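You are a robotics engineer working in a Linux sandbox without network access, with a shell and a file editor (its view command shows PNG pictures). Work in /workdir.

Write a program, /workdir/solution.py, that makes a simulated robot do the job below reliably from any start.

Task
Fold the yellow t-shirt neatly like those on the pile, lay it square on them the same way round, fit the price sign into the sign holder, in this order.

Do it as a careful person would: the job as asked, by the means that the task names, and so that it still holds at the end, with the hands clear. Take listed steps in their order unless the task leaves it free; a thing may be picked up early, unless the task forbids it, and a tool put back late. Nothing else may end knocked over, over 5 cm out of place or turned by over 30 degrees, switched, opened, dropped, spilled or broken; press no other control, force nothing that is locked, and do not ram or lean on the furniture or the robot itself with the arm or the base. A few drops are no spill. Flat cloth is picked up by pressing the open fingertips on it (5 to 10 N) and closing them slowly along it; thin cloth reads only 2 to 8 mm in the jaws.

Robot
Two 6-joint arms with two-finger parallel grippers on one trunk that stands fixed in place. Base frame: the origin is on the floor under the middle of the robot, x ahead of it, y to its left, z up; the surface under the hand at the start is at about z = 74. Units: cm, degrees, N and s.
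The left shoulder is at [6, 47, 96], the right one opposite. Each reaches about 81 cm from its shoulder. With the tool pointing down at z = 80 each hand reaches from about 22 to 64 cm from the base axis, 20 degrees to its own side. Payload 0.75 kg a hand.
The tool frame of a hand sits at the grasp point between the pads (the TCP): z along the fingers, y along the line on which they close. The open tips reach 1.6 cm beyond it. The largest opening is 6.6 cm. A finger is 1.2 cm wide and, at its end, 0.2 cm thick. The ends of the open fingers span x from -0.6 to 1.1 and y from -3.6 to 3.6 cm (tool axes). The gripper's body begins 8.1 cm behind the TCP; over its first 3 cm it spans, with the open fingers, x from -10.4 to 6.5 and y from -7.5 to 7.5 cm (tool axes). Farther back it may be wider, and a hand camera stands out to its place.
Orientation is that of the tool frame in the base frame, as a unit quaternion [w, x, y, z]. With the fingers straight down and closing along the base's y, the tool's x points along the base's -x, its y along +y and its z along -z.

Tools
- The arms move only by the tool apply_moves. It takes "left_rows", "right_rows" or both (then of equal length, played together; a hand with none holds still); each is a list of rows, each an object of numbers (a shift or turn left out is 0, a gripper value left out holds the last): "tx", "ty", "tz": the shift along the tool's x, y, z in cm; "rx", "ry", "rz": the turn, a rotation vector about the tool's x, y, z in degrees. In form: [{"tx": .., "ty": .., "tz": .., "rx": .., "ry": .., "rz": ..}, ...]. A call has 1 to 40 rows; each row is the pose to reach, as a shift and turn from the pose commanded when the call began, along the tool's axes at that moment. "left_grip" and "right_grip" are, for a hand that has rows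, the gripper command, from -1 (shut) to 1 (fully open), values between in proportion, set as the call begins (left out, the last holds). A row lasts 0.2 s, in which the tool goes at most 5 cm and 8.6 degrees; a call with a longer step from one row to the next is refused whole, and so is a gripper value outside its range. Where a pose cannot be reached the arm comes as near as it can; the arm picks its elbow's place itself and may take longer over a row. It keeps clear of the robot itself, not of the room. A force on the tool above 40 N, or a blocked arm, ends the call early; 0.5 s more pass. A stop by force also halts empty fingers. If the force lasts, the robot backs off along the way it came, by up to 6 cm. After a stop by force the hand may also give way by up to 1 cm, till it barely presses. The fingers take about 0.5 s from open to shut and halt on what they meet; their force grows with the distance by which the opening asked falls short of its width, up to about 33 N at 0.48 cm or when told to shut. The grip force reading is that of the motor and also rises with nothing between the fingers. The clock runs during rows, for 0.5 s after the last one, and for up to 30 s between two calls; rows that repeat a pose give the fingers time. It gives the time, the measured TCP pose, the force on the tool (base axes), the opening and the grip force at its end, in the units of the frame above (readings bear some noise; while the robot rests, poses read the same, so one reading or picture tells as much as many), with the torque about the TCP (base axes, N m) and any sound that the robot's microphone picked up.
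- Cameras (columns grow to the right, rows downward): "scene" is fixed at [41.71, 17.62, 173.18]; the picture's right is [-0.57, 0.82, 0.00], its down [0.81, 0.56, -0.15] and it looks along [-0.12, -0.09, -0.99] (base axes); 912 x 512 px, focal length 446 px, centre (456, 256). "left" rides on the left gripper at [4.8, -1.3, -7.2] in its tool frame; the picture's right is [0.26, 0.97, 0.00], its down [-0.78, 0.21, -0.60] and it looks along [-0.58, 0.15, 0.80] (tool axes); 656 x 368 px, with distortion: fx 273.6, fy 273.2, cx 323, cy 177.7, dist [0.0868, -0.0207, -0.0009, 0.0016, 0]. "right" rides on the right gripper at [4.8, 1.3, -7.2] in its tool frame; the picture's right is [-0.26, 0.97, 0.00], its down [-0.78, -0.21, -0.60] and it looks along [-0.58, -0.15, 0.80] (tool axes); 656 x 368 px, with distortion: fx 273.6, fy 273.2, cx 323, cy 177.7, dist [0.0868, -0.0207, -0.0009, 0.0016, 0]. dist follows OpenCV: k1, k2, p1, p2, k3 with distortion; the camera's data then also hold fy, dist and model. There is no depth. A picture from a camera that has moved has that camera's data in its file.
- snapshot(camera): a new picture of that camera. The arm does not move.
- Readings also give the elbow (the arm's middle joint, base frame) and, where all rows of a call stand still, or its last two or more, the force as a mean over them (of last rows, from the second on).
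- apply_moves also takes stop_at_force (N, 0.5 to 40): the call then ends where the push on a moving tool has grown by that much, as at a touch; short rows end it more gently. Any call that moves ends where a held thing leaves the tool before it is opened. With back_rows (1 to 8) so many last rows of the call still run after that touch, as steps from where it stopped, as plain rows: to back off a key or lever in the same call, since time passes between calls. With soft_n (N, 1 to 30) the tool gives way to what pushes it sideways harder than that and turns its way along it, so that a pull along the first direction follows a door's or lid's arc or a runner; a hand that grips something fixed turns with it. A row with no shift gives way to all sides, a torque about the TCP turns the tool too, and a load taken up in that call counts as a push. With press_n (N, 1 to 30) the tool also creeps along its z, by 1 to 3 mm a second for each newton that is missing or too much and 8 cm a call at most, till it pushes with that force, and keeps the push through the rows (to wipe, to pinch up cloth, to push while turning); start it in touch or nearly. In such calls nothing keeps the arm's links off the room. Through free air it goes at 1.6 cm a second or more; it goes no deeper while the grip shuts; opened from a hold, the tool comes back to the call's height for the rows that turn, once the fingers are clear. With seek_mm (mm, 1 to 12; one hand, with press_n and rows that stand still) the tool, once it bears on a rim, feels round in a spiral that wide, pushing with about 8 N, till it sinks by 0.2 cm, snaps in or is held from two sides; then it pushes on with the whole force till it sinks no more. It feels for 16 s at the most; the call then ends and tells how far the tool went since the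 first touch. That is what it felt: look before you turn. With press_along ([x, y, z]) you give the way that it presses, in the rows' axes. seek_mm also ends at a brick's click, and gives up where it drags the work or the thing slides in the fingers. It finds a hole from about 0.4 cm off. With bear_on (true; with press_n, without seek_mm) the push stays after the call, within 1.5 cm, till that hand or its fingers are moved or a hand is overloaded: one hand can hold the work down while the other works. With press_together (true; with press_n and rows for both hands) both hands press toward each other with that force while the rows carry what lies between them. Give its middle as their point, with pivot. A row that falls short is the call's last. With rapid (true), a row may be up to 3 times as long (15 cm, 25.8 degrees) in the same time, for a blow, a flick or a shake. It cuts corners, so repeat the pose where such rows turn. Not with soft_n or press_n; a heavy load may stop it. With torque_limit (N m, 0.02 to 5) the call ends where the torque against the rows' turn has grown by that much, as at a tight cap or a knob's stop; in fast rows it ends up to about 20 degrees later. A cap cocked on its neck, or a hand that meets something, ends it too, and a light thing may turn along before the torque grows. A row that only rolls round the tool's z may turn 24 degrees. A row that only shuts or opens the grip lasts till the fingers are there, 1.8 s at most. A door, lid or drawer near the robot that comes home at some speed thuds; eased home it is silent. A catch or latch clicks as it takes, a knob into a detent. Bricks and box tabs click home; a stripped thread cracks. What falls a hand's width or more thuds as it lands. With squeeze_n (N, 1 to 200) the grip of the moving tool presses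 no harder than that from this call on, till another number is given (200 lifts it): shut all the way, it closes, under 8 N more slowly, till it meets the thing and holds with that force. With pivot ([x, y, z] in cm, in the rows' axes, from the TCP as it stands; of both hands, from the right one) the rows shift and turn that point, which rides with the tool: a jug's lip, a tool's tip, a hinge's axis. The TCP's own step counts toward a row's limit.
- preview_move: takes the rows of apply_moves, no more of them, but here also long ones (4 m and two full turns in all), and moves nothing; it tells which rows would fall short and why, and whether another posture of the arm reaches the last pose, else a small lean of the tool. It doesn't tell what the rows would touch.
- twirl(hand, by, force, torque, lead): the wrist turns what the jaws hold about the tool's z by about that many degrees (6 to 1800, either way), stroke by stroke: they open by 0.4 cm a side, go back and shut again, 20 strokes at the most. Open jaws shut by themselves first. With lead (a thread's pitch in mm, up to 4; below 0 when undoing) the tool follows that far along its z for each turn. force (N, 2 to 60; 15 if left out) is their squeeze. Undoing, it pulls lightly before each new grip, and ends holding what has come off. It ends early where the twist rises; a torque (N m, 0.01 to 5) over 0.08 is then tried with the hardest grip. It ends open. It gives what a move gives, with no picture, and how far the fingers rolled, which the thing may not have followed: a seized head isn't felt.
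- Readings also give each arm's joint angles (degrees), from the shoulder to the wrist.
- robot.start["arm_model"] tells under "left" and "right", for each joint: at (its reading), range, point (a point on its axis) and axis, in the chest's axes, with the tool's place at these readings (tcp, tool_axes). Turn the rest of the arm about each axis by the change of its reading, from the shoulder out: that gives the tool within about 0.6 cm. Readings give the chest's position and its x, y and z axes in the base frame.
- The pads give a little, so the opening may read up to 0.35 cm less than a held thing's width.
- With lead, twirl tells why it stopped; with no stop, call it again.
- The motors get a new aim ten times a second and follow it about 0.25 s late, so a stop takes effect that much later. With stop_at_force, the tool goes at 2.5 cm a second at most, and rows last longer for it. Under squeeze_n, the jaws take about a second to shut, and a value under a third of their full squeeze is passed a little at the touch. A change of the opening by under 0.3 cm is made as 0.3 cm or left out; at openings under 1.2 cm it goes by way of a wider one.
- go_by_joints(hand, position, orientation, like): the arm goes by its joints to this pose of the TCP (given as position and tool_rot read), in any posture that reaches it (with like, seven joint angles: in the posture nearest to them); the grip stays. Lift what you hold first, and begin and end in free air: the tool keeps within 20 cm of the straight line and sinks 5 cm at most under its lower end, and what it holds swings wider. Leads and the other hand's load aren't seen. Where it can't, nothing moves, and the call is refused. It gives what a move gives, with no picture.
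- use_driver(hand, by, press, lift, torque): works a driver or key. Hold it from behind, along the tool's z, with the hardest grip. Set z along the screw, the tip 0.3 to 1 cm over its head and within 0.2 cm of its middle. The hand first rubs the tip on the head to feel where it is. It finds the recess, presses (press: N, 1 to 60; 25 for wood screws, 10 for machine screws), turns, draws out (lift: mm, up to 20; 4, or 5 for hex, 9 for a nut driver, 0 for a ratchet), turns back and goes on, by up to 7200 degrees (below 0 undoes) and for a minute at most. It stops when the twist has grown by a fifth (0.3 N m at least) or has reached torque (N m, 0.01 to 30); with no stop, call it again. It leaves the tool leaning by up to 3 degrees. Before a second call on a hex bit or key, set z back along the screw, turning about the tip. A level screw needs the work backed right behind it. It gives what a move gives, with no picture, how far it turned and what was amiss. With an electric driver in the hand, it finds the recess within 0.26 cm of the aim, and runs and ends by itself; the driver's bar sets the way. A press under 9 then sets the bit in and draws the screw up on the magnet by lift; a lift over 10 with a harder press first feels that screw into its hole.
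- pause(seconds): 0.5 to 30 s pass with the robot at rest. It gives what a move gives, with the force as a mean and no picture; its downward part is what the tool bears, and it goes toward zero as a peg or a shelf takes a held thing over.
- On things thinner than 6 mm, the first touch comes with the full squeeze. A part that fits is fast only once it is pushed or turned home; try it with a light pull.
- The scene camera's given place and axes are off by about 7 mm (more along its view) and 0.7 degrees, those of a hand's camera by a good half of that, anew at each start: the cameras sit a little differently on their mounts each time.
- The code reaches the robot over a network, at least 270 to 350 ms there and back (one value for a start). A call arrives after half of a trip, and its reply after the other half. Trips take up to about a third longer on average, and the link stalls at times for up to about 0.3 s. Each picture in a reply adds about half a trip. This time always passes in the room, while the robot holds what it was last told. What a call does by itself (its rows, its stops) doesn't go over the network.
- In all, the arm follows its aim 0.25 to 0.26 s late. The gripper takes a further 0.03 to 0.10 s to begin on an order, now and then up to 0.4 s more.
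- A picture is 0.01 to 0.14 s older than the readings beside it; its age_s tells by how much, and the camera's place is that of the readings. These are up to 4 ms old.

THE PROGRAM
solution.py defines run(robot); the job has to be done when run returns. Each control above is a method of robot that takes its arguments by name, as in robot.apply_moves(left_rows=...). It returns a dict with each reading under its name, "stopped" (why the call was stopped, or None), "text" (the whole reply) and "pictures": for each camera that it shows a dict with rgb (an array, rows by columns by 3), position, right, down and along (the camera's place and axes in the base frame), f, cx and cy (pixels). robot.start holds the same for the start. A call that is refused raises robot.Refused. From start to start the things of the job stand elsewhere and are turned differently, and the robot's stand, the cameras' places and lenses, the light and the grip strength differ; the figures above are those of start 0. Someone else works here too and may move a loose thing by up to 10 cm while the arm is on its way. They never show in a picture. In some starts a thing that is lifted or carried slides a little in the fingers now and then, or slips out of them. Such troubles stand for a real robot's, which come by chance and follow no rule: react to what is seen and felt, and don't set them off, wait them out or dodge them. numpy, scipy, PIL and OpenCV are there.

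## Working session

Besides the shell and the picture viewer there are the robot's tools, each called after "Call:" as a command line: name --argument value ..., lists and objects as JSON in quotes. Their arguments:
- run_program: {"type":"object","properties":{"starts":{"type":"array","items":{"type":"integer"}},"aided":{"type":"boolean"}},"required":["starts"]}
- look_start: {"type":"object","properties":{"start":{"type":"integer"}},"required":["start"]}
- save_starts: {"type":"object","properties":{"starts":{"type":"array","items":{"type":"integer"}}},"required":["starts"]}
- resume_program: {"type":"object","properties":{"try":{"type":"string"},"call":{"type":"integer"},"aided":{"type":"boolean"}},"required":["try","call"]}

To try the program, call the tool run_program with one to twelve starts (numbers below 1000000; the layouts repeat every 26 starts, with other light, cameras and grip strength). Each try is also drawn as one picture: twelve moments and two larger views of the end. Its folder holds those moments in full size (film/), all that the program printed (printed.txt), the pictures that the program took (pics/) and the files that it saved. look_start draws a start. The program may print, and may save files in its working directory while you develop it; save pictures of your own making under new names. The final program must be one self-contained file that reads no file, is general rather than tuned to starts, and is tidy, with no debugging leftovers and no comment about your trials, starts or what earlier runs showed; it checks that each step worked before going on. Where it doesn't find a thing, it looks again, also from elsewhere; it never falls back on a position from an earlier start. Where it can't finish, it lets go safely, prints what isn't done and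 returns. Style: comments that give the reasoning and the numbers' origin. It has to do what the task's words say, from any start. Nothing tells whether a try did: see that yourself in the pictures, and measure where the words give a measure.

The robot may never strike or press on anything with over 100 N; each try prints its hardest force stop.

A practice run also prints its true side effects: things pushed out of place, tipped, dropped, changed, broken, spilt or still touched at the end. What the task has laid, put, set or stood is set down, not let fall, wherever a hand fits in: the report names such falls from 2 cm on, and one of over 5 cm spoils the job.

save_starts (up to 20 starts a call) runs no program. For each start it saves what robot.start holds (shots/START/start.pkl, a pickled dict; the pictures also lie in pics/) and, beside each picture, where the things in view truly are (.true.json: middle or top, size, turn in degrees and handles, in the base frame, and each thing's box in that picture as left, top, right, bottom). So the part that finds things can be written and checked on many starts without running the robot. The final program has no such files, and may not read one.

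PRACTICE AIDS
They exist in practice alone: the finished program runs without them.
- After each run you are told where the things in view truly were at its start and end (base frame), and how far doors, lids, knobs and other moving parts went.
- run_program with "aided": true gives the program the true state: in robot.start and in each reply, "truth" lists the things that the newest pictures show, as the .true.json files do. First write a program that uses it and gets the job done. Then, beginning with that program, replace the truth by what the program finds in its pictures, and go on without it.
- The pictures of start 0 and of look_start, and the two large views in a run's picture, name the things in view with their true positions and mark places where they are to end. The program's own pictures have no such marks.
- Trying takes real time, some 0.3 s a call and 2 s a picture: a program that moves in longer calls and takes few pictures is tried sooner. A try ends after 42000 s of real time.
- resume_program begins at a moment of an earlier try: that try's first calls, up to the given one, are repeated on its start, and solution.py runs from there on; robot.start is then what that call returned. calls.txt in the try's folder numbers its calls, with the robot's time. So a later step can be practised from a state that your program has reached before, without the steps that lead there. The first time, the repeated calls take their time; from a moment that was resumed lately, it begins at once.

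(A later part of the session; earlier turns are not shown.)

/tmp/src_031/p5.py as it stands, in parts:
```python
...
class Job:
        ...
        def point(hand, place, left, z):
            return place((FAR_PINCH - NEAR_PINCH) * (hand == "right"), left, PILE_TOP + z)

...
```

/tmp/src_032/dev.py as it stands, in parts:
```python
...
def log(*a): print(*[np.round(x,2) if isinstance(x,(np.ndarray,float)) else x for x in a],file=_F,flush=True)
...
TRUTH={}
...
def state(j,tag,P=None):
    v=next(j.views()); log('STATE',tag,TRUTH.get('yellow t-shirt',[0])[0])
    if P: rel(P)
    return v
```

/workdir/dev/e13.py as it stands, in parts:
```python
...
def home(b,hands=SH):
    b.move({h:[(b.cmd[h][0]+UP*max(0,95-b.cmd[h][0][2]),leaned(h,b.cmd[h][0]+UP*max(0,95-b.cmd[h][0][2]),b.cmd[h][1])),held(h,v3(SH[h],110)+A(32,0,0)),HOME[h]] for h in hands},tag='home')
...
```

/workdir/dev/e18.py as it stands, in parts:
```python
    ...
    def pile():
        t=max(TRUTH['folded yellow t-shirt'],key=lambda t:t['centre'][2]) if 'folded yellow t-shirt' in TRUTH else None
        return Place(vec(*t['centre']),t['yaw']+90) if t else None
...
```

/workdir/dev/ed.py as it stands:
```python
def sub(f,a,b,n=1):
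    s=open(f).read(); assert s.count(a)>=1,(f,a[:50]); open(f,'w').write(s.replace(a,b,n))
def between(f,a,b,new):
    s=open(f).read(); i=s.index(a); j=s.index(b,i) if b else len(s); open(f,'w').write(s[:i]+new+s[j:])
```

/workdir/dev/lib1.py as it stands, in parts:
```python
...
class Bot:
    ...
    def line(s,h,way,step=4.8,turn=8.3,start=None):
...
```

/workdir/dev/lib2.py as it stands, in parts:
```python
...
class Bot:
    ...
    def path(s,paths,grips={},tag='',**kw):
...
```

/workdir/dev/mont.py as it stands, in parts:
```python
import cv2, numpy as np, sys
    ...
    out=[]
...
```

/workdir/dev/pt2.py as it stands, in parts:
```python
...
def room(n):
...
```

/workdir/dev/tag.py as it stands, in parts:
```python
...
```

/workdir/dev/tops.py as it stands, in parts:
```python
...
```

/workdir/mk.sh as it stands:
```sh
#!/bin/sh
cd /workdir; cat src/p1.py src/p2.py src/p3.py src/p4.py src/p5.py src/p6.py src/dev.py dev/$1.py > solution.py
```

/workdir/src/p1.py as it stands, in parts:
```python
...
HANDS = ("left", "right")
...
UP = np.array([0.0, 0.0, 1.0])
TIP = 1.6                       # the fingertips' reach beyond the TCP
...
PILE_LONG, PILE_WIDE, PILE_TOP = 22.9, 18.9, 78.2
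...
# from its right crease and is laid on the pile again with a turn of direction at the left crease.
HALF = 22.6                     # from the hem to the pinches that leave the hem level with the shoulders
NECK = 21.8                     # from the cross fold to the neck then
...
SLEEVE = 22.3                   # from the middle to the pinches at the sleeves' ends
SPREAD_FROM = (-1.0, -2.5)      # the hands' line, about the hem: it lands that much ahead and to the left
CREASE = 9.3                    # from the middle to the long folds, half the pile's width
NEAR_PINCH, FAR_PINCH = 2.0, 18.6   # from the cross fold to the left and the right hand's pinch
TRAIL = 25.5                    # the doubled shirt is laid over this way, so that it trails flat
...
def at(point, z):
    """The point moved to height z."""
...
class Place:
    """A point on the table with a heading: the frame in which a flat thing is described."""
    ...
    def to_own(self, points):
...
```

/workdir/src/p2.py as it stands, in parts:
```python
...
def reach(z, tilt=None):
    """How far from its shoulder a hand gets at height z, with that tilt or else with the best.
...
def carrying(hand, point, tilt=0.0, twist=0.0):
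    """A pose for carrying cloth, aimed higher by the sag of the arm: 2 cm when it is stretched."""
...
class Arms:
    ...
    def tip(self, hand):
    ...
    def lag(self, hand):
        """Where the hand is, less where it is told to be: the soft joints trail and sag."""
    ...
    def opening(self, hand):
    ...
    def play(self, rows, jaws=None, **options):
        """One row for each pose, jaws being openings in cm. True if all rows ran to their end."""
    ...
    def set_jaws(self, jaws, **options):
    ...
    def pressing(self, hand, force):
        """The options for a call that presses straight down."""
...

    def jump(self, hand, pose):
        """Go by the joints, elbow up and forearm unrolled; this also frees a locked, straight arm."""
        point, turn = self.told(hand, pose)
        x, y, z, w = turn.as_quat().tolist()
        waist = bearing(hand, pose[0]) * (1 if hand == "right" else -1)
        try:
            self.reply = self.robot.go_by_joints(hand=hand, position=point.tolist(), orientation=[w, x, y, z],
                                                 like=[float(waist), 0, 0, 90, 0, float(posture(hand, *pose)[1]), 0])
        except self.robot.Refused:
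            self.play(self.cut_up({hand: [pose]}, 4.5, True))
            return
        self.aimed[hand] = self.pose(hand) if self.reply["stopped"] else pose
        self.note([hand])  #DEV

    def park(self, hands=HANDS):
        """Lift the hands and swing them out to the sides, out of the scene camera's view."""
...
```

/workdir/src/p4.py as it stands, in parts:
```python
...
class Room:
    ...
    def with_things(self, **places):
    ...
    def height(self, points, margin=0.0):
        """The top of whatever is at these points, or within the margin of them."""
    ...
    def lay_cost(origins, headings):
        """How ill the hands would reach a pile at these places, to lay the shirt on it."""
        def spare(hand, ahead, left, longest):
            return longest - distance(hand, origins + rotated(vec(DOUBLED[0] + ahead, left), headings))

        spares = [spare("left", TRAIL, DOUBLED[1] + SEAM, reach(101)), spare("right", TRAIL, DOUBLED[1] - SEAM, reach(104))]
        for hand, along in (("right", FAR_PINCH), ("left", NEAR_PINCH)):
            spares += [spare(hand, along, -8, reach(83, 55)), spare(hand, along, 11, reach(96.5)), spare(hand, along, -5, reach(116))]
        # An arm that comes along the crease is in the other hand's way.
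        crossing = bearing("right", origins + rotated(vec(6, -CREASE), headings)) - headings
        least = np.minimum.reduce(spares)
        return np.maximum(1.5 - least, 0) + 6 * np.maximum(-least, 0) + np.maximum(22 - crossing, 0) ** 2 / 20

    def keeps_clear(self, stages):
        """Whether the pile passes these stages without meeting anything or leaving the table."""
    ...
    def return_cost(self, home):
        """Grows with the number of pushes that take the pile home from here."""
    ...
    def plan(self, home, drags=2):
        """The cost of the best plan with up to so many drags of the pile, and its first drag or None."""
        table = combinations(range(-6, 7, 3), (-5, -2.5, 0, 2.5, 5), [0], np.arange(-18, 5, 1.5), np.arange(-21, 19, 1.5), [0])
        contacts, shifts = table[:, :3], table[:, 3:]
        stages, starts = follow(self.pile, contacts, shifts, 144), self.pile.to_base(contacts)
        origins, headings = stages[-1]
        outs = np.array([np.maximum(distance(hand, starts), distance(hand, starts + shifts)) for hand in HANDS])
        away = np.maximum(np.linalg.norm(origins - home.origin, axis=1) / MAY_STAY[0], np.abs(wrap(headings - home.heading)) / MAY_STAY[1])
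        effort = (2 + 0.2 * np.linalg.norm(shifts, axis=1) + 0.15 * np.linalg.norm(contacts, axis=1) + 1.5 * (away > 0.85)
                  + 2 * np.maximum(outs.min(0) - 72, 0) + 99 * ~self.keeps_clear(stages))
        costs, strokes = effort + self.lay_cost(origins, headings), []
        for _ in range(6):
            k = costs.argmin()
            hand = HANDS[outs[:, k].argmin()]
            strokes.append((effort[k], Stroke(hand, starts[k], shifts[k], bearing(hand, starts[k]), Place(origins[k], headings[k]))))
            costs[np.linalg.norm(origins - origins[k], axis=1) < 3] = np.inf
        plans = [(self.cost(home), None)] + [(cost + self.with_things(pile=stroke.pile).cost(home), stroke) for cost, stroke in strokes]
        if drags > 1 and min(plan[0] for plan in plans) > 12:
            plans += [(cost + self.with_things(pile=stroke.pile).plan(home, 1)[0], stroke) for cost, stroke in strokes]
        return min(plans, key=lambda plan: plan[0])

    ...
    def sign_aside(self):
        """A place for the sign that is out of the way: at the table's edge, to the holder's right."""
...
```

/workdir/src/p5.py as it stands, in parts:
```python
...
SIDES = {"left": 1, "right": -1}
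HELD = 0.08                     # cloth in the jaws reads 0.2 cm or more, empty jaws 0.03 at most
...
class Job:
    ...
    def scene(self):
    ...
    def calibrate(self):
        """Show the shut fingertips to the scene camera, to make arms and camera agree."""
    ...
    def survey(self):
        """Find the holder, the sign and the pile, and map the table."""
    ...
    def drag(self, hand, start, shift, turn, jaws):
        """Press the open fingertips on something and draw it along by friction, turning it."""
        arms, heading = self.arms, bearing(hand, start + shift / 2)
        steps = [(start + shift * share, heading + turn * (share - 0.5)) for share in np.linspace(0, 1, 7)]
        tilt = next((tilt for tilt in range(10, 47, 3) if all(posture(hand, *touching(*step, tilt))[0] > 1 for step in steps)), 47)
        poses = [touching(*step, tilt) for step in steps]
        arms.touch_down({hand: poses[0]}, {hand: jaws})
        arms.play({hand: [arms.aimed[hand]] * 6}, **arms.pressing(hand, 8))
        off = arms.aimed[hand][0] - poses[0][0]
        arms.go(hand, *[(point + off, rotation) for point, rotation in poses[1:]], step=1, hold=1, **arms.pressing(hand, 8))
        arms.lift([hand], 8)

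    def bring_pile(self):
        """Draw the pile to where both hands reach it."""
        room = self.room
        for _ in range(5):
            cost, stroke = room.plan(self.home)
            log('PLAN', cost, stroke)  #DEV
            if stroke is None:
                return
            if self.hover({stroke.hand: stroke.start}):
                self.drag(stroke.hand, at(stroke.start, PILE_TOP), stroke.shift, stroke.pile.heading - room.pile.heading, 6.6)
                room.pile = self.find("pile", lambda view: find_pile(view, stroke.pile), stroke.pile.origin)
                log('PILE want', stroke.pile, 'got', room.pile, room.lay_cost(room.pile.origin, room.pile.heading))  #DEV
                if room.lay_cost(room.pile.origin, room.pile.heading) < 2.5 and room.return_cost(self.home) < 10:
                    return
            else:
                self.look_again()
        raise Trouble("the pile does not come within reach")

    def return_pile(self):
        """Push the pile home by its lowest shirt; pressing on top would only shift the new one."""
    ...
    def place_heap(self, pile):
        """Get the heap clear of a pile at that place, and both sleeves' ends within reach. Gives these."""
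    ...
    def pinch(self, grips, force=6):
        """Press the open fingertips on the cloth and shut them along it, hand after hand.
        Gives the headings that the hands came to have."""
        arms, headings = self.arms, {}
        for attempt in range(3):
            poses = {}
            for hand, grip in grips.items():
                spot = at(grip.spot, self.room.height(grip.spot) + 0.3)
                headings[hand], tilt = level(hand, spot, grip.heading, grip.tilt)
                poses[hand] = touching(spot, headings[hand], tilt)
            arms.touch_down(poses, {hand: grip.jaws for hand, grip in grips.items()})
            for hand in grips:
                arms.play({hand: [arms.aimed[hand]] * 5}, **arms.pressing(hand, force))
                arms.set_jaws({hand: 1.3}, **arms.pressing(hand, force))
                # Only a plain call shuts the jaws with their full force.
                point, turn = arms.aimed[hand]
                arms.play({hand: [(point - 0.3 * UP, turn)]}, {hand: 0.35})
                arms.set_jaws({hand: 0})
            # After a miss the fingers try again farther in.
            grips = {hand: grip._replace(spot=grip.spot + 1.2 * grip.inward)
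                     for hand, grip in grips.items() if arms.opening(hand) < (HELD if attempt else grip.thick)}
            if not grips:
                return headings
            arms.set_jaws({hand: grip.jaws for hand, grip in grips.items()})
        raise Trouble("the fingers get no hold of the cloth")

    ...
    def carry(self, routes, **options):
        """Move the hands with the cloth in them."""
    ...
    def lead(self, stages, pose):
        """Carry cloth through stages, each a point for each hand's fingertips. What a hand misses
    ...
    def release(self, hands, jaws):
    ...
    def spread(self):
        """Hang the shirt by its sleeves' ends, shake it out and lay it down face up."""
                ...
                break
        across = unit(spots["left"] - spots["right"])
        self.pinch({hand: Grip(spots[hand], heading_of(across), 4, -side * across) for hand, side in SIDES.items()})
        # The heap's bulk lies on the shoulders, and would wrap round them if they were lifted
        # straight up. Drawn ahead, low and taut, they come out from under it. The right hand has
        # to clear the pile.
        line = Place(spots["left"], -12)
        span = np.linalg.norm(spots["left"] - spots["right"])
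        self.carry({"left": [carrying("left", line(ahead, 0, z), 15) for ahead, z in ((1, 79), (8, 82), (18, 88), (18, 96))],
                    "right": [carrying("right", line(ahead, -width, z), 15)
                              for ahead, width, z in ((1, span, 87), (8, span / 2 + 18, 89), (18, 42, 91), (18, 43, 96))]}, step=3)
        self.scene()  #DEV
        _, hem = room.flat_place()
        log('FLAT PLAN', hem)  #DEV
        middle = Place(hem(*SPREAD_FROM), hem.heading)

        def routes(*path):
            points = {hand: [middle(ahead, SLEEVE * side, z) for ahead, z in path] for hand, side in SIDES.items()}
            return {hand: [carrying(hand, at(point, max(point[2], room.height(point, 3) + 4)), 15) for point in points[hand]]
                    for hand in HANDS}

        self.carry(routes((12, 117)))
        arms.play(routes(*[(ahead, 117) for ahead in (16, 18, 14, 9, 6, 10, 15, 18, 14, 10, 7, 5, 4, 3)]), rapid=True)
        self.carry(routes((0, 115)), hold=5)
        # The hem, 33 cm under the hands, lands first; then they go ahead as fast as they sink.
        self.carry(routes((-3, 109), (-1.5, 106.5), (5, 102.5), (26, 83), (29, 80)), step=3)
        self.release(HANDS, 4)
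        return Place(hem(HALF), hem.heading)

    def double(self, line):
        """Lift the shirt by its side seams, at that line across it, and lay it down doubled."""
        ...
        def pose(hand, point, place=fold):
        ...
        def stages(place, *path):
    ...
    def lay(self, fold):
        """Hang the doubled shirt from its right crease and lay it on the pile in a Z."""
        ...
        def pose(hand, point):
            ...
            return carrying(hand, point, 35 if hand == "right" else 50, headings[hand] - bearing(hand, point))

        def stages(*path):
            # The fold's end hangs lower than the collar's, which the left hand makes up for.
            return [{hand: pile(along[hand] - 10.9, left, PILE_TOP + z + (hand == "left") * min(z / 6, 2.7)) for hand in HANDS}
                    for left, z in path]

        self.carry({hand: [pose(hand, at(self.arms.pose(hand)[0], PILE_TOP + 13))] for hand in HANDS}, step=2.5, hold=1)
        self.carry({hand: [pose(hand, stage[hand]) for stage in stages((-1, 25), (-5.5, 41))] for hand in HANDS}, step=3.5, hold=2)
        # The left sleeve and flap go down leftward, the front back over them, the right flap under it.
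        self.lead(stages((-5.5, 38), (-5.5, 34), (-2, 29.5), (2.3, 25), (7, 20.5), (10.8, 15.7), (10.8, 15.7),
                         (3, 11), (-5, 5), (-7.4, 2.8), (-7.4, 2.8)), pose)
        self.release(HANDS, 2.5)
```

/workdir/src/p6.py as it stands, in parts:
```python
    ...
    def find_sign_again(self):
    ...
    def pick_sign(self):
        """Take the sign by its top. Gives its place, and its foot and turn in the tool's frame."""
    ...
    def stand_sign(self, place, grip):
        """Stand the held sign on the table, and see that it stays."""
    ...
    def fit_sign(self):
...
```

```bash
cd /workdir && grep -E "^(SURVEY|PLAN|PILE|HEAP|SIGN)|drag" runs/033_start77/log.txt | sed -E 's/array//g; s/np.float64//g' | cut -c1-230 | head -50; python3 dev/tag.py 033 "77" "^SURVEY@0;^PILE want@0;^PILE want@1;^PILE want@2;^PILE want@4" 6 30 85 -32 30 5 78
```

```text
SURVEY (44.3 -4.0 h90.0) ((47.4 -17.5 h108.9), True) (64.6 -1.4 h23.2) edge 35.5
SIGN (40.7 -15.6 h91.5) True
HEAP 273.5 [57.08 24.53  0.  ] [58.63 13.7   0.  ] [53.54 33.62  0.  ] -9.0 10.28 [46.  9.  0.]
HEAP 398.75 [51.43 21.03  0.  ] [48.4   8.99  0.  ] [50.78 32.31  0.  ] 0.94 5.26 [46.  9.  0.]
PLAN 24.58 Stroke(hand='right', start=([72.08110948, -3.62686236,  0.        ]), shift=([-7.5, -9. ,  0. ]), heading=(33.279378298541424), pile=(58.7 -7.5 h-1.5))
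[53 drag t=113.8 w=446] r [71.  -4.8 85.1] e[-0.4 -0.   3.1] F[-4  0  2] o6.59 g0.0 q[ 35  55  12 -63] ['right hand out of reach, approached as far as the arm can: row 3 (row 3: joint 2 at its end (1 is at the shoulder); short by 
[54 drag t=114.8 w=447] r [71.  -4.9 85.1] e[-0.4 -0.1  5.1] F[-1  0  1] o6.59 g0.0 q[ 35  55  13 -63] ['right hand out of reach, approached as far as the arm can: row 1 (row 1: joint 2 at its end (1 is at the shoulder); short by 
[55 drag t=116.2 w=448] r [70.8 -5.  84.6] e[-0.5 -0.1  4.6] F[-1  0  1] o6.59 g0.0 q[ 35  56  13 -64] ['right hand out of reach, approached as far as the arm can: row 2 (row 2: joint 2 at its end (1 is at the shoulder); short by 
[56 drag t=117.3 w=448] r [70.7 -4.9 84.3] e[-0.6 -0.1  4.4] F[-1 -1  2] o6.59 g0.0 q[ 36  56  13 -64] ['right hand out of reach, approached as far as the arm can: row 1 (row 1: joint 2 at its end (1 is at the shoulder); short by 
[57 drag t=118.3 w=449] r [70.8 -5.2 84. ] e[-0.6 -0.4  4. ] F[0 0 0] o6.59 g0.0 q[ 36  53  13 -61] ['right hand out of reach, approached as far as the arm can: row 1 (row 1: joint 2 at its end (1 is at the shoulder); short by 0.5
[58 drag t=119.5 w=450] r [70.5 -5.2 83.5] e[-0.2  0.  -0.5] F[2 0 0] o6.59 g0.0 q[ 37  57  13 -65] ['right hand out of reach, approached as far as the arm can: row 2 (row 2: joint 2 at its end (1 is at the shoulder); short by 0.0
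[59 drag t=121.3 w=451] r [68.8 -6.9 80.7] e[ 6.   6.9 -2.8] F[-4 -2 -1] o6.59 g0.1 q[ 30  14  32 -19] ['right hand out of reach, approached as far as the arm can: row 4 (row 4: joint 2 at its end (1 is at the shoulder); short by 
[60 drag t=124.7 w=455] r [ 61.5 -14.1  79.5] e[-1.2 -0.4 -4. ] F[2 1 0] o6.59 g0.0 q[ 79 -59  13  69] 
[61 drag t=126.0 w=457] r [ 61.4 -14.2  86. ] e[-0.2 -0.1 -1.4] F[ 0  0 -2] o6.59 g0.1 q[ 78 -35  19  44] 
PILE want (58.7 -7.5 h-1.5) got (64.4 -1.7 h21.9) 55.42
PLAN 24.18 Stroke(hand='right', start=([71.82868273, -4.07789171,  0.        ]), shift=([-7.5, -9. ,  0. ]), heading=(33.10545410246252), pile=(58.6 -7.8 h-2.9))
[67 drag t=142.7 w=475] r [70.9 -5.2 84.6] e[-0.2  0.   2.6] F[0 0 1] o6.59 g0.1 q[ 35  51  14 -59] ['right hand out of reach, approached as far as the arm can: row 3 (row 3: joint 2 at its end (1 is at the shoulder); short by 0.7
[68 drag t=144.0 w=476] r [70.6 -5.2 83.8] e[-0.5  0.1  3.8] F[0 1 0] o6.59 g0.0 q[ 37  58  13 -66] ['right hand out of reach, approached as far as the arm can: row 2 (row 2: joint 2 at its end (1 is at the shoulder); short by 0.9
[69 drag t=145.0 w=477] r [70.5 -5.2 83.5] e[-0.5  0.   3.6] F[1 0 2] o6.59 g0.0 q[ 37  59  13 -67] ['right hand out of reach, approached as far as the arm can: row 1 (row 1: joint 2 at its end (1 is at the shoulder); short by 0.6
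[70 drag t=146.0 w=478] r [70.4 -5.3 83.2] e[-0.7 -0.   3.2] F[ 0 -1  1] o6.59 g0.2 q[ 38  62  12 -71] ['right hand out of reach, approached as far as the arm can: row 1 (row 1: joint 2 at its end (1 is at the shoulder); short by 
[71 drag t=147.2 w=478] r [70.4 -5.4 82.8] e[-0.  -0.1 -0.3] F[ 0 -1  1] o6.59 g0.0 q[ 38  65  12 -73] ['right hand out of reach, approached as far as the arm can: row 2 (row 2: joint 2 at its end (1 is at the shoulder); short by 
[72 drag t=149.0 w=480] r [68.8 -7.3 80.5] e[ 6.2  6.7 -2.4] F[-5 -2  1] o6.59 g0.1 q[ 31  13  32 -18] ['right hand out of reach, approached as far as the arm can: row 4 (row 4: joint 2 at its end (1 is at the shoulder); short by 
[73 drag t=152.3 w=484] r [ 61.6 -14.2  79.2] e[-1.  -0.2 -3.6] F[3 2 3] o6.59 g0.1 q[ 79 -64  12  74] 
[74 drag t=153.5 w=486] r [ 60.9 -14.6  84.9] e[-0.6 -0.4 -2.3] F[ 0  1 -2] o6.59 g0.1 q[ 80 -39  18  48] 
PILE want (58.6 -7.8 h-2.9) got (64.3 -1.8 h21.9) 54.14
PLAN 25.69 Stroke(hand='right', start=([62.41403064, -5.20335483,  0.        ]), shift=([-6. ,  1.5,  0. ]), heading=(36.534412404788775), pile=(58.7 -0.6 h13.6))
[80 drag t=170.2 w=505] r [61.6 -6.2 81.7] e[-0.2 -0.  -0.5] F[1 1 0] o6.59 g0.0 q[ 44   6  43 -10] 
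[81 drag t=171.6 w=506] r [61.6 -6.3 79.4] e[-0.4 -0.1 -0.7] F[-8 -5  4] o6.59 g0.0 q[ 43   6  42 -11] 
[82 drag t=173.7 w=509] r [61.9 -6.1 79.1] e[-0.2  0.  -1. ] F[-7 -5  8] o6.59 g0.1 q[ 43   7  41 -11] 
[83 drag t=177.1 w=514] r [57.1 -5.1 79. ] e[ 1.3 -0.6 -0.1] F[9 4 9] o6.55 g0.1 q[63 -9 28 14] 
[84 drag t=178.4 w=516] r [55.3 -5.1 82.8] e[-1.8 -0.  -4.2] F[ 0 -1 -2] o6.59 g0.1 q[62 -7 38 12] 
PILE want (58.7 -0.6 h13.6) got (59.3 -0.7 h13.2) 21.04
PLAN 14.97 Stroke(hand='right', start=([62.80523053, -2.43436735,  0.        ]), shift=([ 0. , -4.5,  0. ]), heading=(38.11538875895771), pile=(59.5 -4.9 h7.7))
[90 drag t=195.6 w=532] r [61.9 -3.2 81.8] e[-0.2  0.2 -0.4] F[1 1 1] o6.59 g0.0 q[42  2 37 -2] 
[91 drag t=197.1 w=534] r [62.  -3.6 79.6] e[-0.3  0.1 -0.4] F[1 1 2] o6.59 g0.0 q[43  2 34 -3] 
[92 drag t=199.1 w=537] r [62.1 -3.5 79.1] e[-0.2  0.2 -1. ] F[-4 -3  7] o6.59 g0.1 q[43  2 32 -3] 
[93 drag t=201.3 w=542] r [61.7 -6.6 78.9] e[-0.3  1.3 -0.2] F[ 5 10  8] o6.59 g0.3 q[57 -2 24  4] 
[94 drag t=202.6 w=544] r [61.4 -8.2 82.5] e[-0.4 -1.6 -4.4] F[-1 -1 -2] o6.59 g0.0 q[57 -2 33  2] 
PILE want (59.5 -4.9 h7.7) got (59.1 -4.3 h10.7) 3.82
PLAN 12.46 Stroke(hand='right', start=([58.18928134,  0.56650633,  0.        ]), shift=([ 3. , -1.5,  0. ]), heading=(42.346759024126996), pile=(61.7 -5.9 h6.1))
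[100 drag t=219.8 w=565] r [57.4 -0.6 81.8] e[-0.1 -0.1 -0.3] F[1 1 1] o6.59 g0.0 q[52  2 32 -2] 
[101 drag t=221.3 w=566] r [57.4 -0.6 79.4] e[-0.2 -0.3 -0.6] F[-6 -3  4] o6.59 g0.1 q[52  2 30 -2] 
[102 drag t=223.3 w=569] r [57.5 -0.5 79. ] e[-0.1 -0.1 -1. ] F[-6 -6  8] o6.59 g0.0 q[52  2 28 -2] 
[103 drag t=225.5 w=573] r [60.1 -1.  79. ] e[-0.4  0.9 -0.1] F[-8 -3  8] o6.59 g0.0 q[45 -1 30  2] 
[104 drag t=226.7 w=575] r [60.  -2.1 82.1] e[-0.1 -1.1 -4.9] F[ 0  1 -2] o6.59 g0.0 q[43 -1 39  2] 
PILE want (61.7 -5.9 h6.1) got (61.0 -5.5 h4.0) 11.53
```

View /workdir/view/a.jpg

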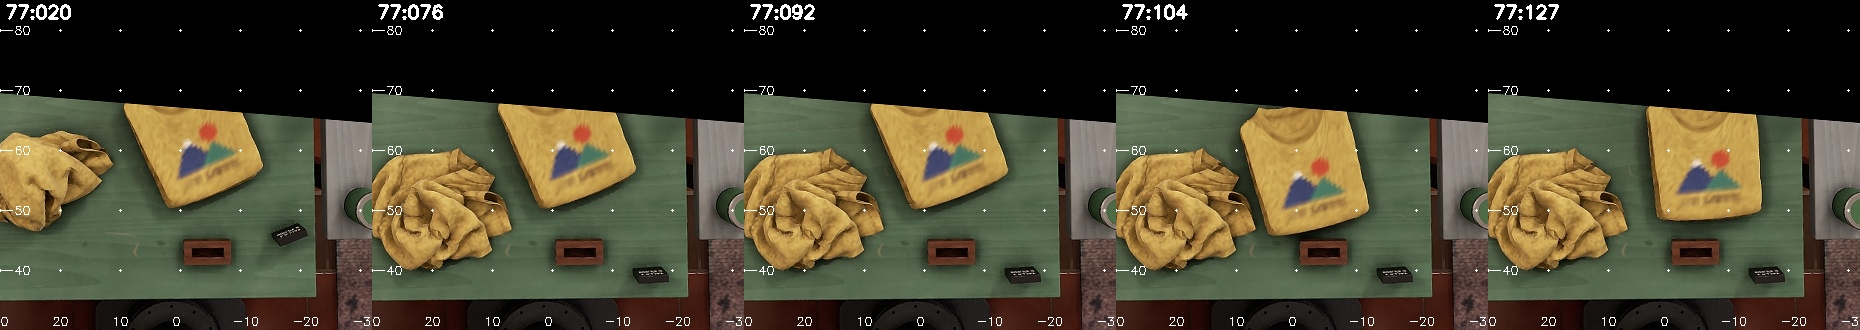

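```bash
cd /workdir && cp -r src /tmp/src_033 && cat dev/pt4.py && cat dev/ed.py && cat mk.sh && python3 - <<'E'
import sys; sys.path.insert(0,'dev')
from ed import *
sub('src/p4.py','''+ 2 * np.maximum(outs.min(0) - 72, 0) + 99 * ~self.keeps_clear(stages))''','''+ 2 * np.maximum(outs.min(0) - 72, 0) + 99 * (outs.min(0) > reach(PILE_TOP + TIP, 47) + 0.3) + 99 * ~self.keeps_clear(stages))''')
E
```

```text
from pt2 import *
for n in eval(sys.argv[1]):
    r=room(n); H=r.pile; r.sign_stands=True
    c,s=r.plan(H); r2=r.with_things(sign=r.sign_aside()); c2,s2=r2.plan(H); print('%5.1f %5.1f'%(c,c2),end=' ')
    if c2<c-4: c,s,r=c2,s2,r2; print('S',end='')
    else: print(' ',end='')
    k=0; g=H
    while s and k<4:
        g=s.pile; r=r.with_things(pile=g); k+=1
        if Room.lay_cost(g.origin,g.heading)<2.5 and r.return_cost(H)<10: break
        c,s=r.plan(H)
    f=r.flat_place(); d=(r.doubled_cost(),'')
    print('%2d %s %d-> %s L%.1f R%.1f| F %5.1f %s | D %5.1f %s a%2.0f'%(n,H,k,g,Room.lay_cost(g.origin,g.heading),r.return_cost(H),*f,*d,bearing('right',g(6,-9.3))-g.heading),flush=True)
def sub(f,a,b,n=1):
    s=open(f).read(); assert s.count(a)>=1,(f,a[:50]); open(f,'w').write(s.replace(a,b,n))
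def between(f,a,b,new):
    s=open(f).read(); i=s.index(a); j=s.index(b,i) if b else len(s); open(f,'w').write(s[:i]+new+s[j:])
#!/bin/sh
cd /workdir; cat src/p1.py src/p2.py src/p3.py src/p4.py src/p5.py src/p6.py src/dev.py dev/$1.py > solution.py
```

```bash
cd /workdir && for n in 56 62; do echo "== $n"; awk '/^DOUBLED \(/{f=1} f{print} /^HELD AT/{if(f)exit}' runs/033_start$n/log.txt | grep -E "pinch" | sed -E 's/ \| l .*//' | grep " r \[" | cut -c1-150; done; cd dev && timeout 550 python3 pt4.py "[25,17,18,23,15]"
```

```text
== 56
[109 pinch t=255.8 w=2624] r [62.5 -6.2 85.1] e[0.3 0.3 2.8] F[0 1 1] o5.99 g0.1 q[ 43   3  43 -16]
[110 pinch t=257.4 w=2625] r [62.3 -6.4 83. ] e[0.4 0.3 2.8] F[2 1 2] o5.99 g0.0 q[ 46   3  39 -18]
[111 pinch t=259.2 w=2627] r [62.4 -6.5 81.5] e[0.6 0.1 1.3] F[0 0 2] o5.99 g0.0 q[ 47   4  38 -18] 
[112 pinch t=260.7 w=2650] r [62.4 -6.6 81. ] e[-0.  -0.1 -0.5] F[-1  0  1] o1.32 g0.0 q[ 47   4  38 -19] 
[113 pinch t=262.2 w=2684] r [62.4 -6.7 80.4] e[-0.  -0.  -0.3] F[-3 -2  2] o0.39 g0.1 q[ 47   4  37 -19] 
[114 pinch t=263.5 w=2711] r [62.4 -6.6 80.4] e[ 0.  -0.  -0.3] F[-2 -2  2] o0.0 g18.0 q[ 47   4  37 -19] 
[119 pinch t=271.2 w=2876] r [62.4 -6.7 80.3] e[-0.  -0.  -0.4] F[-2 -1  0] o6.02 g0.1 q[ 47   4  37 -19] 
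[120 pinch t=272.8 w=2921] r [61.3 -6.9 82.2] e[ 0.3 -0.3 -0.1] F[2 1 1] o6.02 g0.0 q[ 50   2  39 -16] 
[121 pinch t=274.2 w=2955] r [61.  -6.4 80.3] e[ 0.4 -0.2  0.1] F[2 1 1] o6.02 g0.1 q[ 50   3  37 -17] 
[122 pinch t=276.1 w=2998] r [61.1 -6.2 80. ] e[ 0.5 -0.1 -0.3] F[-5 -4  7] o6.02 g0.2 q[ 50   4  36 -17] 
[123 pinch t=278.7 w=3055] r [61.1 -6.1 79.9] e[ 0.1  0.1 -0. ] F[-2 -1  9] o1.2 g2.6 q[ 50   4  35 -17] 
[124 pinch t=280.0 w=3082] r [61.2 -6.  79.9] e[0.  0.1 0.3] F[-7 -3 10] o0.53 g7.3 q[ 50   4  35 -17] 
[125 pinch t=281.0 w=3101] r [61.2 -6.  79.9] e[0.  0.1 0.3] F[-7 -6  9] o0.42 g23.0 q[ 50   4  35 -17] 
== 62
[88 pinch t=189.9 w=2091] r [61.8 -3.7 85.4] e[0.4 0.3 2.9] F[1 0 2] o6.04 g0.1 q[ 40  26  44 -41]
[89 pinch t=191.3 w=2092] r [61.4 -3.9 83.2] e[0.4 0.3 2.8] F[1 1 1] o6.04 g0.0 q[ 44  28  40 -44]
[90 pinch t=193.1 w=2093] r [61.4 -4.  81.4] e[0.4 0.3 1. ] F[-4 -2  1] o6.04 g0.1 q[ 44  28  39 -45] 
[91 pinch t=194.3 w=2103] r [61.4 -4.  81.2] e[ 0.  -0.  -0.2] F[-5 -3  1] o1.24 g0.1 q[ 45  29  39 -45] 
[92 pinch t=195.9 w=2120] r [61.3 -4.  80.9] e[-0.1 -0.   0. ] F[-4 -2  2] o0.31 g0.0 q[ 44  29  39 -45] 
[93 pinch t=196.9 w=2133] r [61.4 -4.  81. ] e[-0.   0.   0.1] F[0 0 1] o0.0 g23.9 q[ 44  29  38 -45] 
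[98 pinch t=209.1 w=2489] r [61.3 -4.1 80.7] e[-0.1 -0.1 -0.2] F[-5 -3  0] o6.01 g0.1 q[ 45  29  38 -45] 
[99 pinch t=210.7 w=2544] r [60.7 -4.5 83.1] e[ 0.3 -0.1  0.6] F[2 1 0] o6.01 g0.1 q[ 39  20  49 -36] 
[100 pinch t=212.2 w=2589] r [60.4 -4.5 80.9] e[ 0.4 -0.2  0.5] F[ 1 -1  1] o6.01 g0.2 q[ 41  22  46 -38] 
[101 pinch t=214.0 w=2650] r [60.4 -4.3 80.3] e[ 0.4 -0.1 -0.1] F[-7 -6  7] o6.01 g0.3 q[ 41  22  45 -38] 
[102 pinch t=216.0 w=2728] r [60.1 -3.8 80.3] e[-0.3  0.5  0. ] F[-4 -1  8] o1.33 g2.5 q[ 41  22  44 -38] 
[103 pinch t=217.6 w=2776] r [60.1 -3.8 80.3] e[0.  0.  0.3] F[-3 -2  9] o0.53 g14.3 q[ 41  22  44 -38] 
[104 pinch t=218.8 w=2813] r [60.1 -3.8 80.3] e[0.  0.  0.3] F[-4 -2 10] o0.47 g30.0 q[ 41  22  44 -38] 
 21.3  13.2 S25 ( 63  -2 h 25) 2-> ( 59  -7 h -0) L1.4 R1.2| F  -3.2 ( 43  36 h-55) | D   0.0  a28
 32.8   5.4 S17 ( 66  -4 h -5) 1-> ( 58  -7 h -1) L0.7 R2.4| F  -3.2 ( 43  36 h-55) | D   0.0  a29
 52.1  16.4 S18 ( 66   7 h-19) 2-> ( 58  -6 h -1) L0.7 R3.6| F   0.6 ( 42  39 h-55) | D   0.5  a30
 24.8   6.2 S23 ( 66 -11 h  4) 1-> ( 59  -7 h -1) L0.9 R2.4| F  -2.8 ( 44  36 h-60) | D   0.0  a29
 33.7   7.0 S15 ( 68   7 h-20) 1-> ( 56  -7 h -1) L0.0 R3.6| F  -4.4 ( 42  34 h-45) | D   0.0  a29
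```

```bash
cd /workdir && python3 dev/pk.py 033 "55 56 58 59 62 67 70 72 74 75" "^DOUBLED \(" 9 5
```

```text
(no output)
```

View /workdir/view/a.jpg

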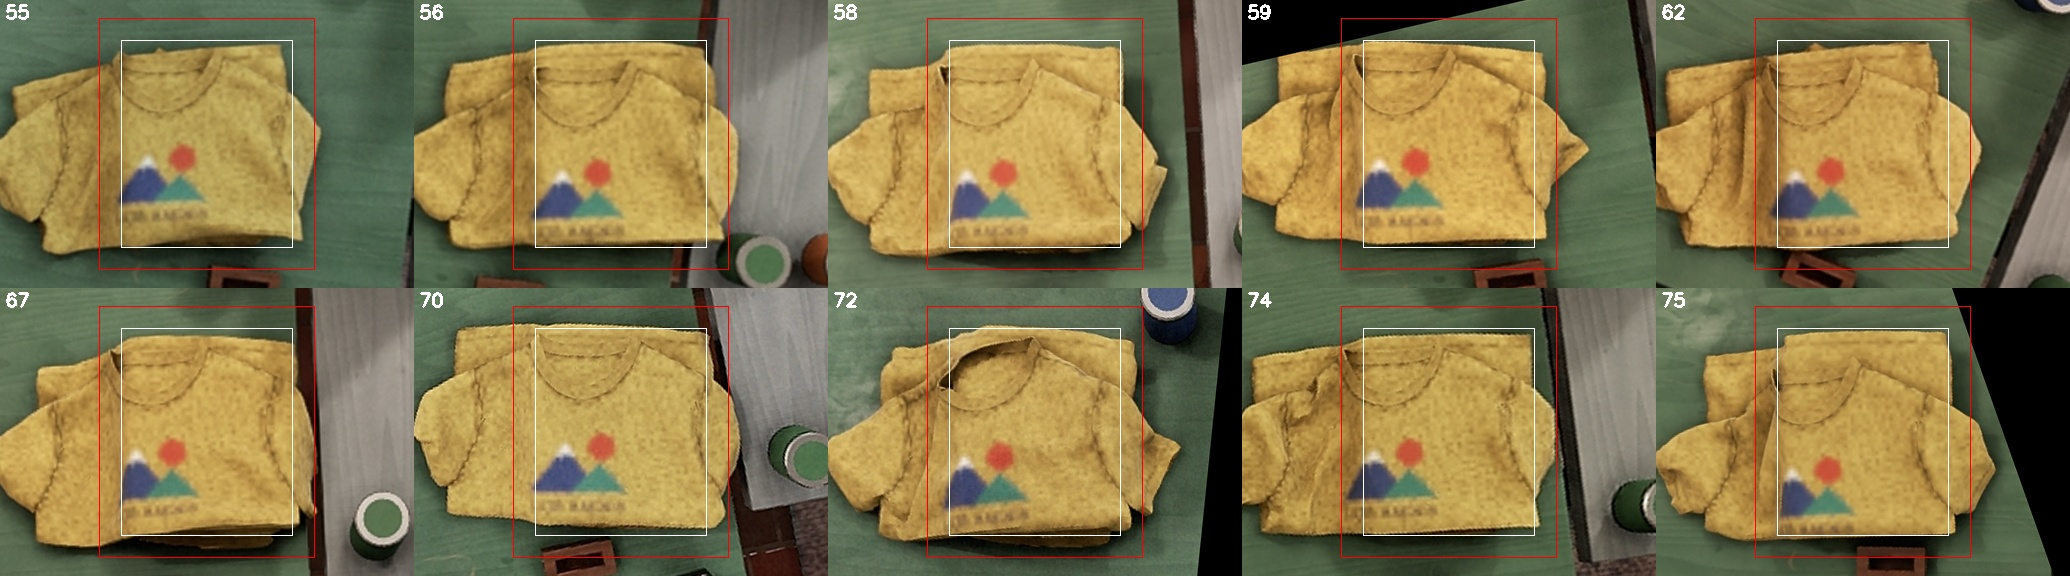

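```bash
cd /workdir && python3 - <<'E'
import sys; sys.path.insert(0,'dev')
from ed import *
sub('src/p1.py','HALF = 22.6 ','HALF = 22.1 ')
sub('src/p1.py','CREASE = 9.3                    # from the middle to the long folds, half the pile\'s width','CREASE = 7.7                    # from the middle to the long folds, which bulge by 1.7 cm more')
sub('src/p1.py','2.0, 18.6 ','2.0, 19.0 ')
sub('src/p2.py','''    def jump(self''','''    def press(self, hand, force):
        """Press straight down, till the hand sinks no more."""
        for _ in range(3):
            before = self.pose(hand)[0][2]
            self.play({hand: [self.aimed[hand]] * 5}, **self.pressing(hand, force))
            if before - self.pose(hand)[0][2] < 0.9:
                return

    def jump(self''')
sub('src/p4.py','spare(hand, along, -8, reach(83, 55)), spare(hand, along, 11, reach(96.5)), spare(hand, along, -5, reach(116))','spare(hand, along, -6.5, reach(83, 55)), spare(hand, along, 9.6, reach(94)), spare(hand, along, -6, reach(115))')
sub('src/p5.py','''        arms.play({hand: [arms.aimed[hand]] * 6}, **arms.pressing(hand, 8))
''','''        arms.press(hand, 8)
''')
sub('src/p5.py','''                arms.play({hand: [arms.aimed[hand]] * 5}, **arms.pressing(hand, force))
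''','''                arms.press(hand, force)
''')
sub('src/p5.py','''                arms.play({hand: [(point - 0.3 * UP, turn)]}, {hand: 0.35})
                arms.set_jaws({hand: 0})
''','''                arms.play({hand: [(point - 0.3 * UP, turn)]}, {hand: 0})
                self.grip_test(hand)  #DEV
''')
sub('src/p5.py','''        for _ in range(5):
            cost, stroke = room.plan(self.home)''','''        for count in range(6):
            cost, stroke = room.plan(self.home)''')
sub('src/p5.py','< 2.5 and room.return_cost(self.home) < 10','< 2.5 + 1.5 * count and room.return_cost(self.home) < 10')
sub('src/p5.py','pile(along[hand] - 10.9, left','pile(along[hand] - 11.4, left')
sub('src/p5.py','stages((-1, 25), (-5.5, 41))','stages((-1, 25), (-6.3, 40))')
between('src/p5.py','        self.lead(stages((-5.5, 38)','        self.release(HANDS, 2.5)','''        self.lead(stages((-6.3, 36), (-6.3, 31), (-3.2, 26.5), (1, 22.2), (5.5, 17.7), (9.4, 12.7), (9.4, 12.7),
                         (3, 9), (-3.5, 4.6), (-5.7, 2.8), (-5.7, 2.8)), pose)
''')
sub('src/p5.py','''        self.carry({"left": [carrying("left", line(ahead, 0, z), 15) for''','''        if self.stress: self.carry({h: [carrying(h, at(spots[h], 96), 15)] for h in HANDS})  #DEV
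        else: self.carry({"left": [carrying("left", line(ahead, 0, z), 15) for''')
sub('src/p5.py','''        self.scene()  #DEV
        _, hem''','''        _, hem''')
between('src/p5.py','        def routes(*path):','        # The hem, 33','''        def routes(*path, slack=0):
            points = {hand: [middle(ahead, SLEEVE * side - slack * (hand == "left"), z) for ahead, z in path] for hand, side in SIDES.items()}
            return {hand: [carrying(hand, at(point, max(point[2], room.height(point, 3) + 4)), 15) for point in points[hand]]
                    for hand in HANDS}

        self.carry(routes((12, 117)))
        self.hang(middle, 'first')  #DEV
        for slack in self.slacks:
            # A shoulder that is rolled round the taut cloth comes off when that hangs slack.
            self.carry(routes((12, 121), slack=slack))
            arms.play(routes((15, 124), (17, 119), (13, 123), (8, 118), (7, 124), (12, 118), (17, 124), (15, 119), (12, 122), (12, 121), slack=slack), rapid=True)
            self.carry(routes((12, 117)), step=3)
            self.hang(middle, slack)  #DEV
        arms.play(routes(*[(ahead, 117) for ahead in (16, 18, 14, 9, 6, 10, 15, 18, 14, 10, 7, 5, 4, 3)]), rapid=True)
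        self.carry(routes((0, 115)), hold=5)
''')
E
cat > dev/e25.py <<'E'

import random
def hang(self,middle,tag):
    a=self.arms; a.play({h:[a.aimed[h]]*3 for h in HANDS}); self.scene(); t=TRUTH['yellow t-shirt'][0]
    c=(a.tip('left')+a.tip('right'))/2; P=Place(c,middle.heading); q=P.to_own(np.array(t['own_corners']+[t['neck']]))-UP*c[2]
    log('HANG',tag,'lag %.1f'%((a.lag('left')-a.lag('right'))@middle.left),' '.join('%d,%d,%d'%tuple(np.round(x)) for x in q))
Job.hang=hang
def grip_test(self,h):
    a=self.arms; st=lambda:(a.opening(h),a.reply[h+'_grip_force'])
    R=[1,2,3,4,5,6]; self.rnd.shuffle(R); out=[st()]
    for r in R[:4]:
        if st()[1]>15 or st()[0]<HELD: break
        if r==1: a.set_jaws({h:st()[0]+.32}); out.append(st()); a.set_jaws({h:0})
        if r==2: a.set_jaws({h:1.3}); out.append(st()); a.set_jaws({h:0})
        if r==3: a.set_jaws({h:.1})
        if r==4: a.play({h:[a.aimed[h]]*6},{h:0},rapid=True)
        if r==5: a.set_jaws({h:st()[0]+.32}); out.append(st()); a.set_jaws({h:0},squeeze_n=30); out.append(st()); a.set_jaws({h:0},squeeze_n=200)
        if r==6: a.set_jaws({h:st()[0]+.1}); out.append(st()); a.set_jaws({h:0})
        out.append(('R%d'%r,)+st())
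    log('GRIP',h,out)
Job.grip_test=grip_test
def main(robot):
    j=Job(robot); j.arms.park(); j.calibrate(); j.survey(); room=j.room
    k=int(abs(j.home.heading)*100); j.rnd=random.Random(k); j.stress=k%3>0; j.slacks=(10,18) if k%2 else (18,26); log('MODE',j.stress,j.slacks)
    cost,stroke=room.plan(j.home)
    if room.with_things(sign=room.sign_aside()).plan(j.home)[0]<cost-4:
        j.stand_sign(room.sign_aside(),j.pick_sign()[1:]); cost,stroke=room.plan(j.home)
    if stroke: j.place_heap(stroke.pile)
    j.bring_pile()
    try:
        hem=j.spread(); fold=j.double(hem); j.lay(fold)
        v=state(j,'laid',room.pile)
    except Trouble as e:
        log('TROUBLE',e); print(e); j.arms.set_jaws(dict.fromkeys(HANDS,4)); j.arms.park()
    try: j.return_pile(); state(j,'home',room.pile)
    except Trouble as e:
        log('TROUBLE',e); print(e)
    j.find_sign_again()
    j.fit_sign(); state(j,'end')
E
./mk.sh e25 && timeout 500 python3 dev/mock.py 3 19 2>&1 | tail -20 | cut -c1-200
```

```text
EXC Trouble('the sign does not go into the slot')
3 ok 525.6 []
EXC Trouble('the sign does not go into the slot')
19 ok 531.9 []
```

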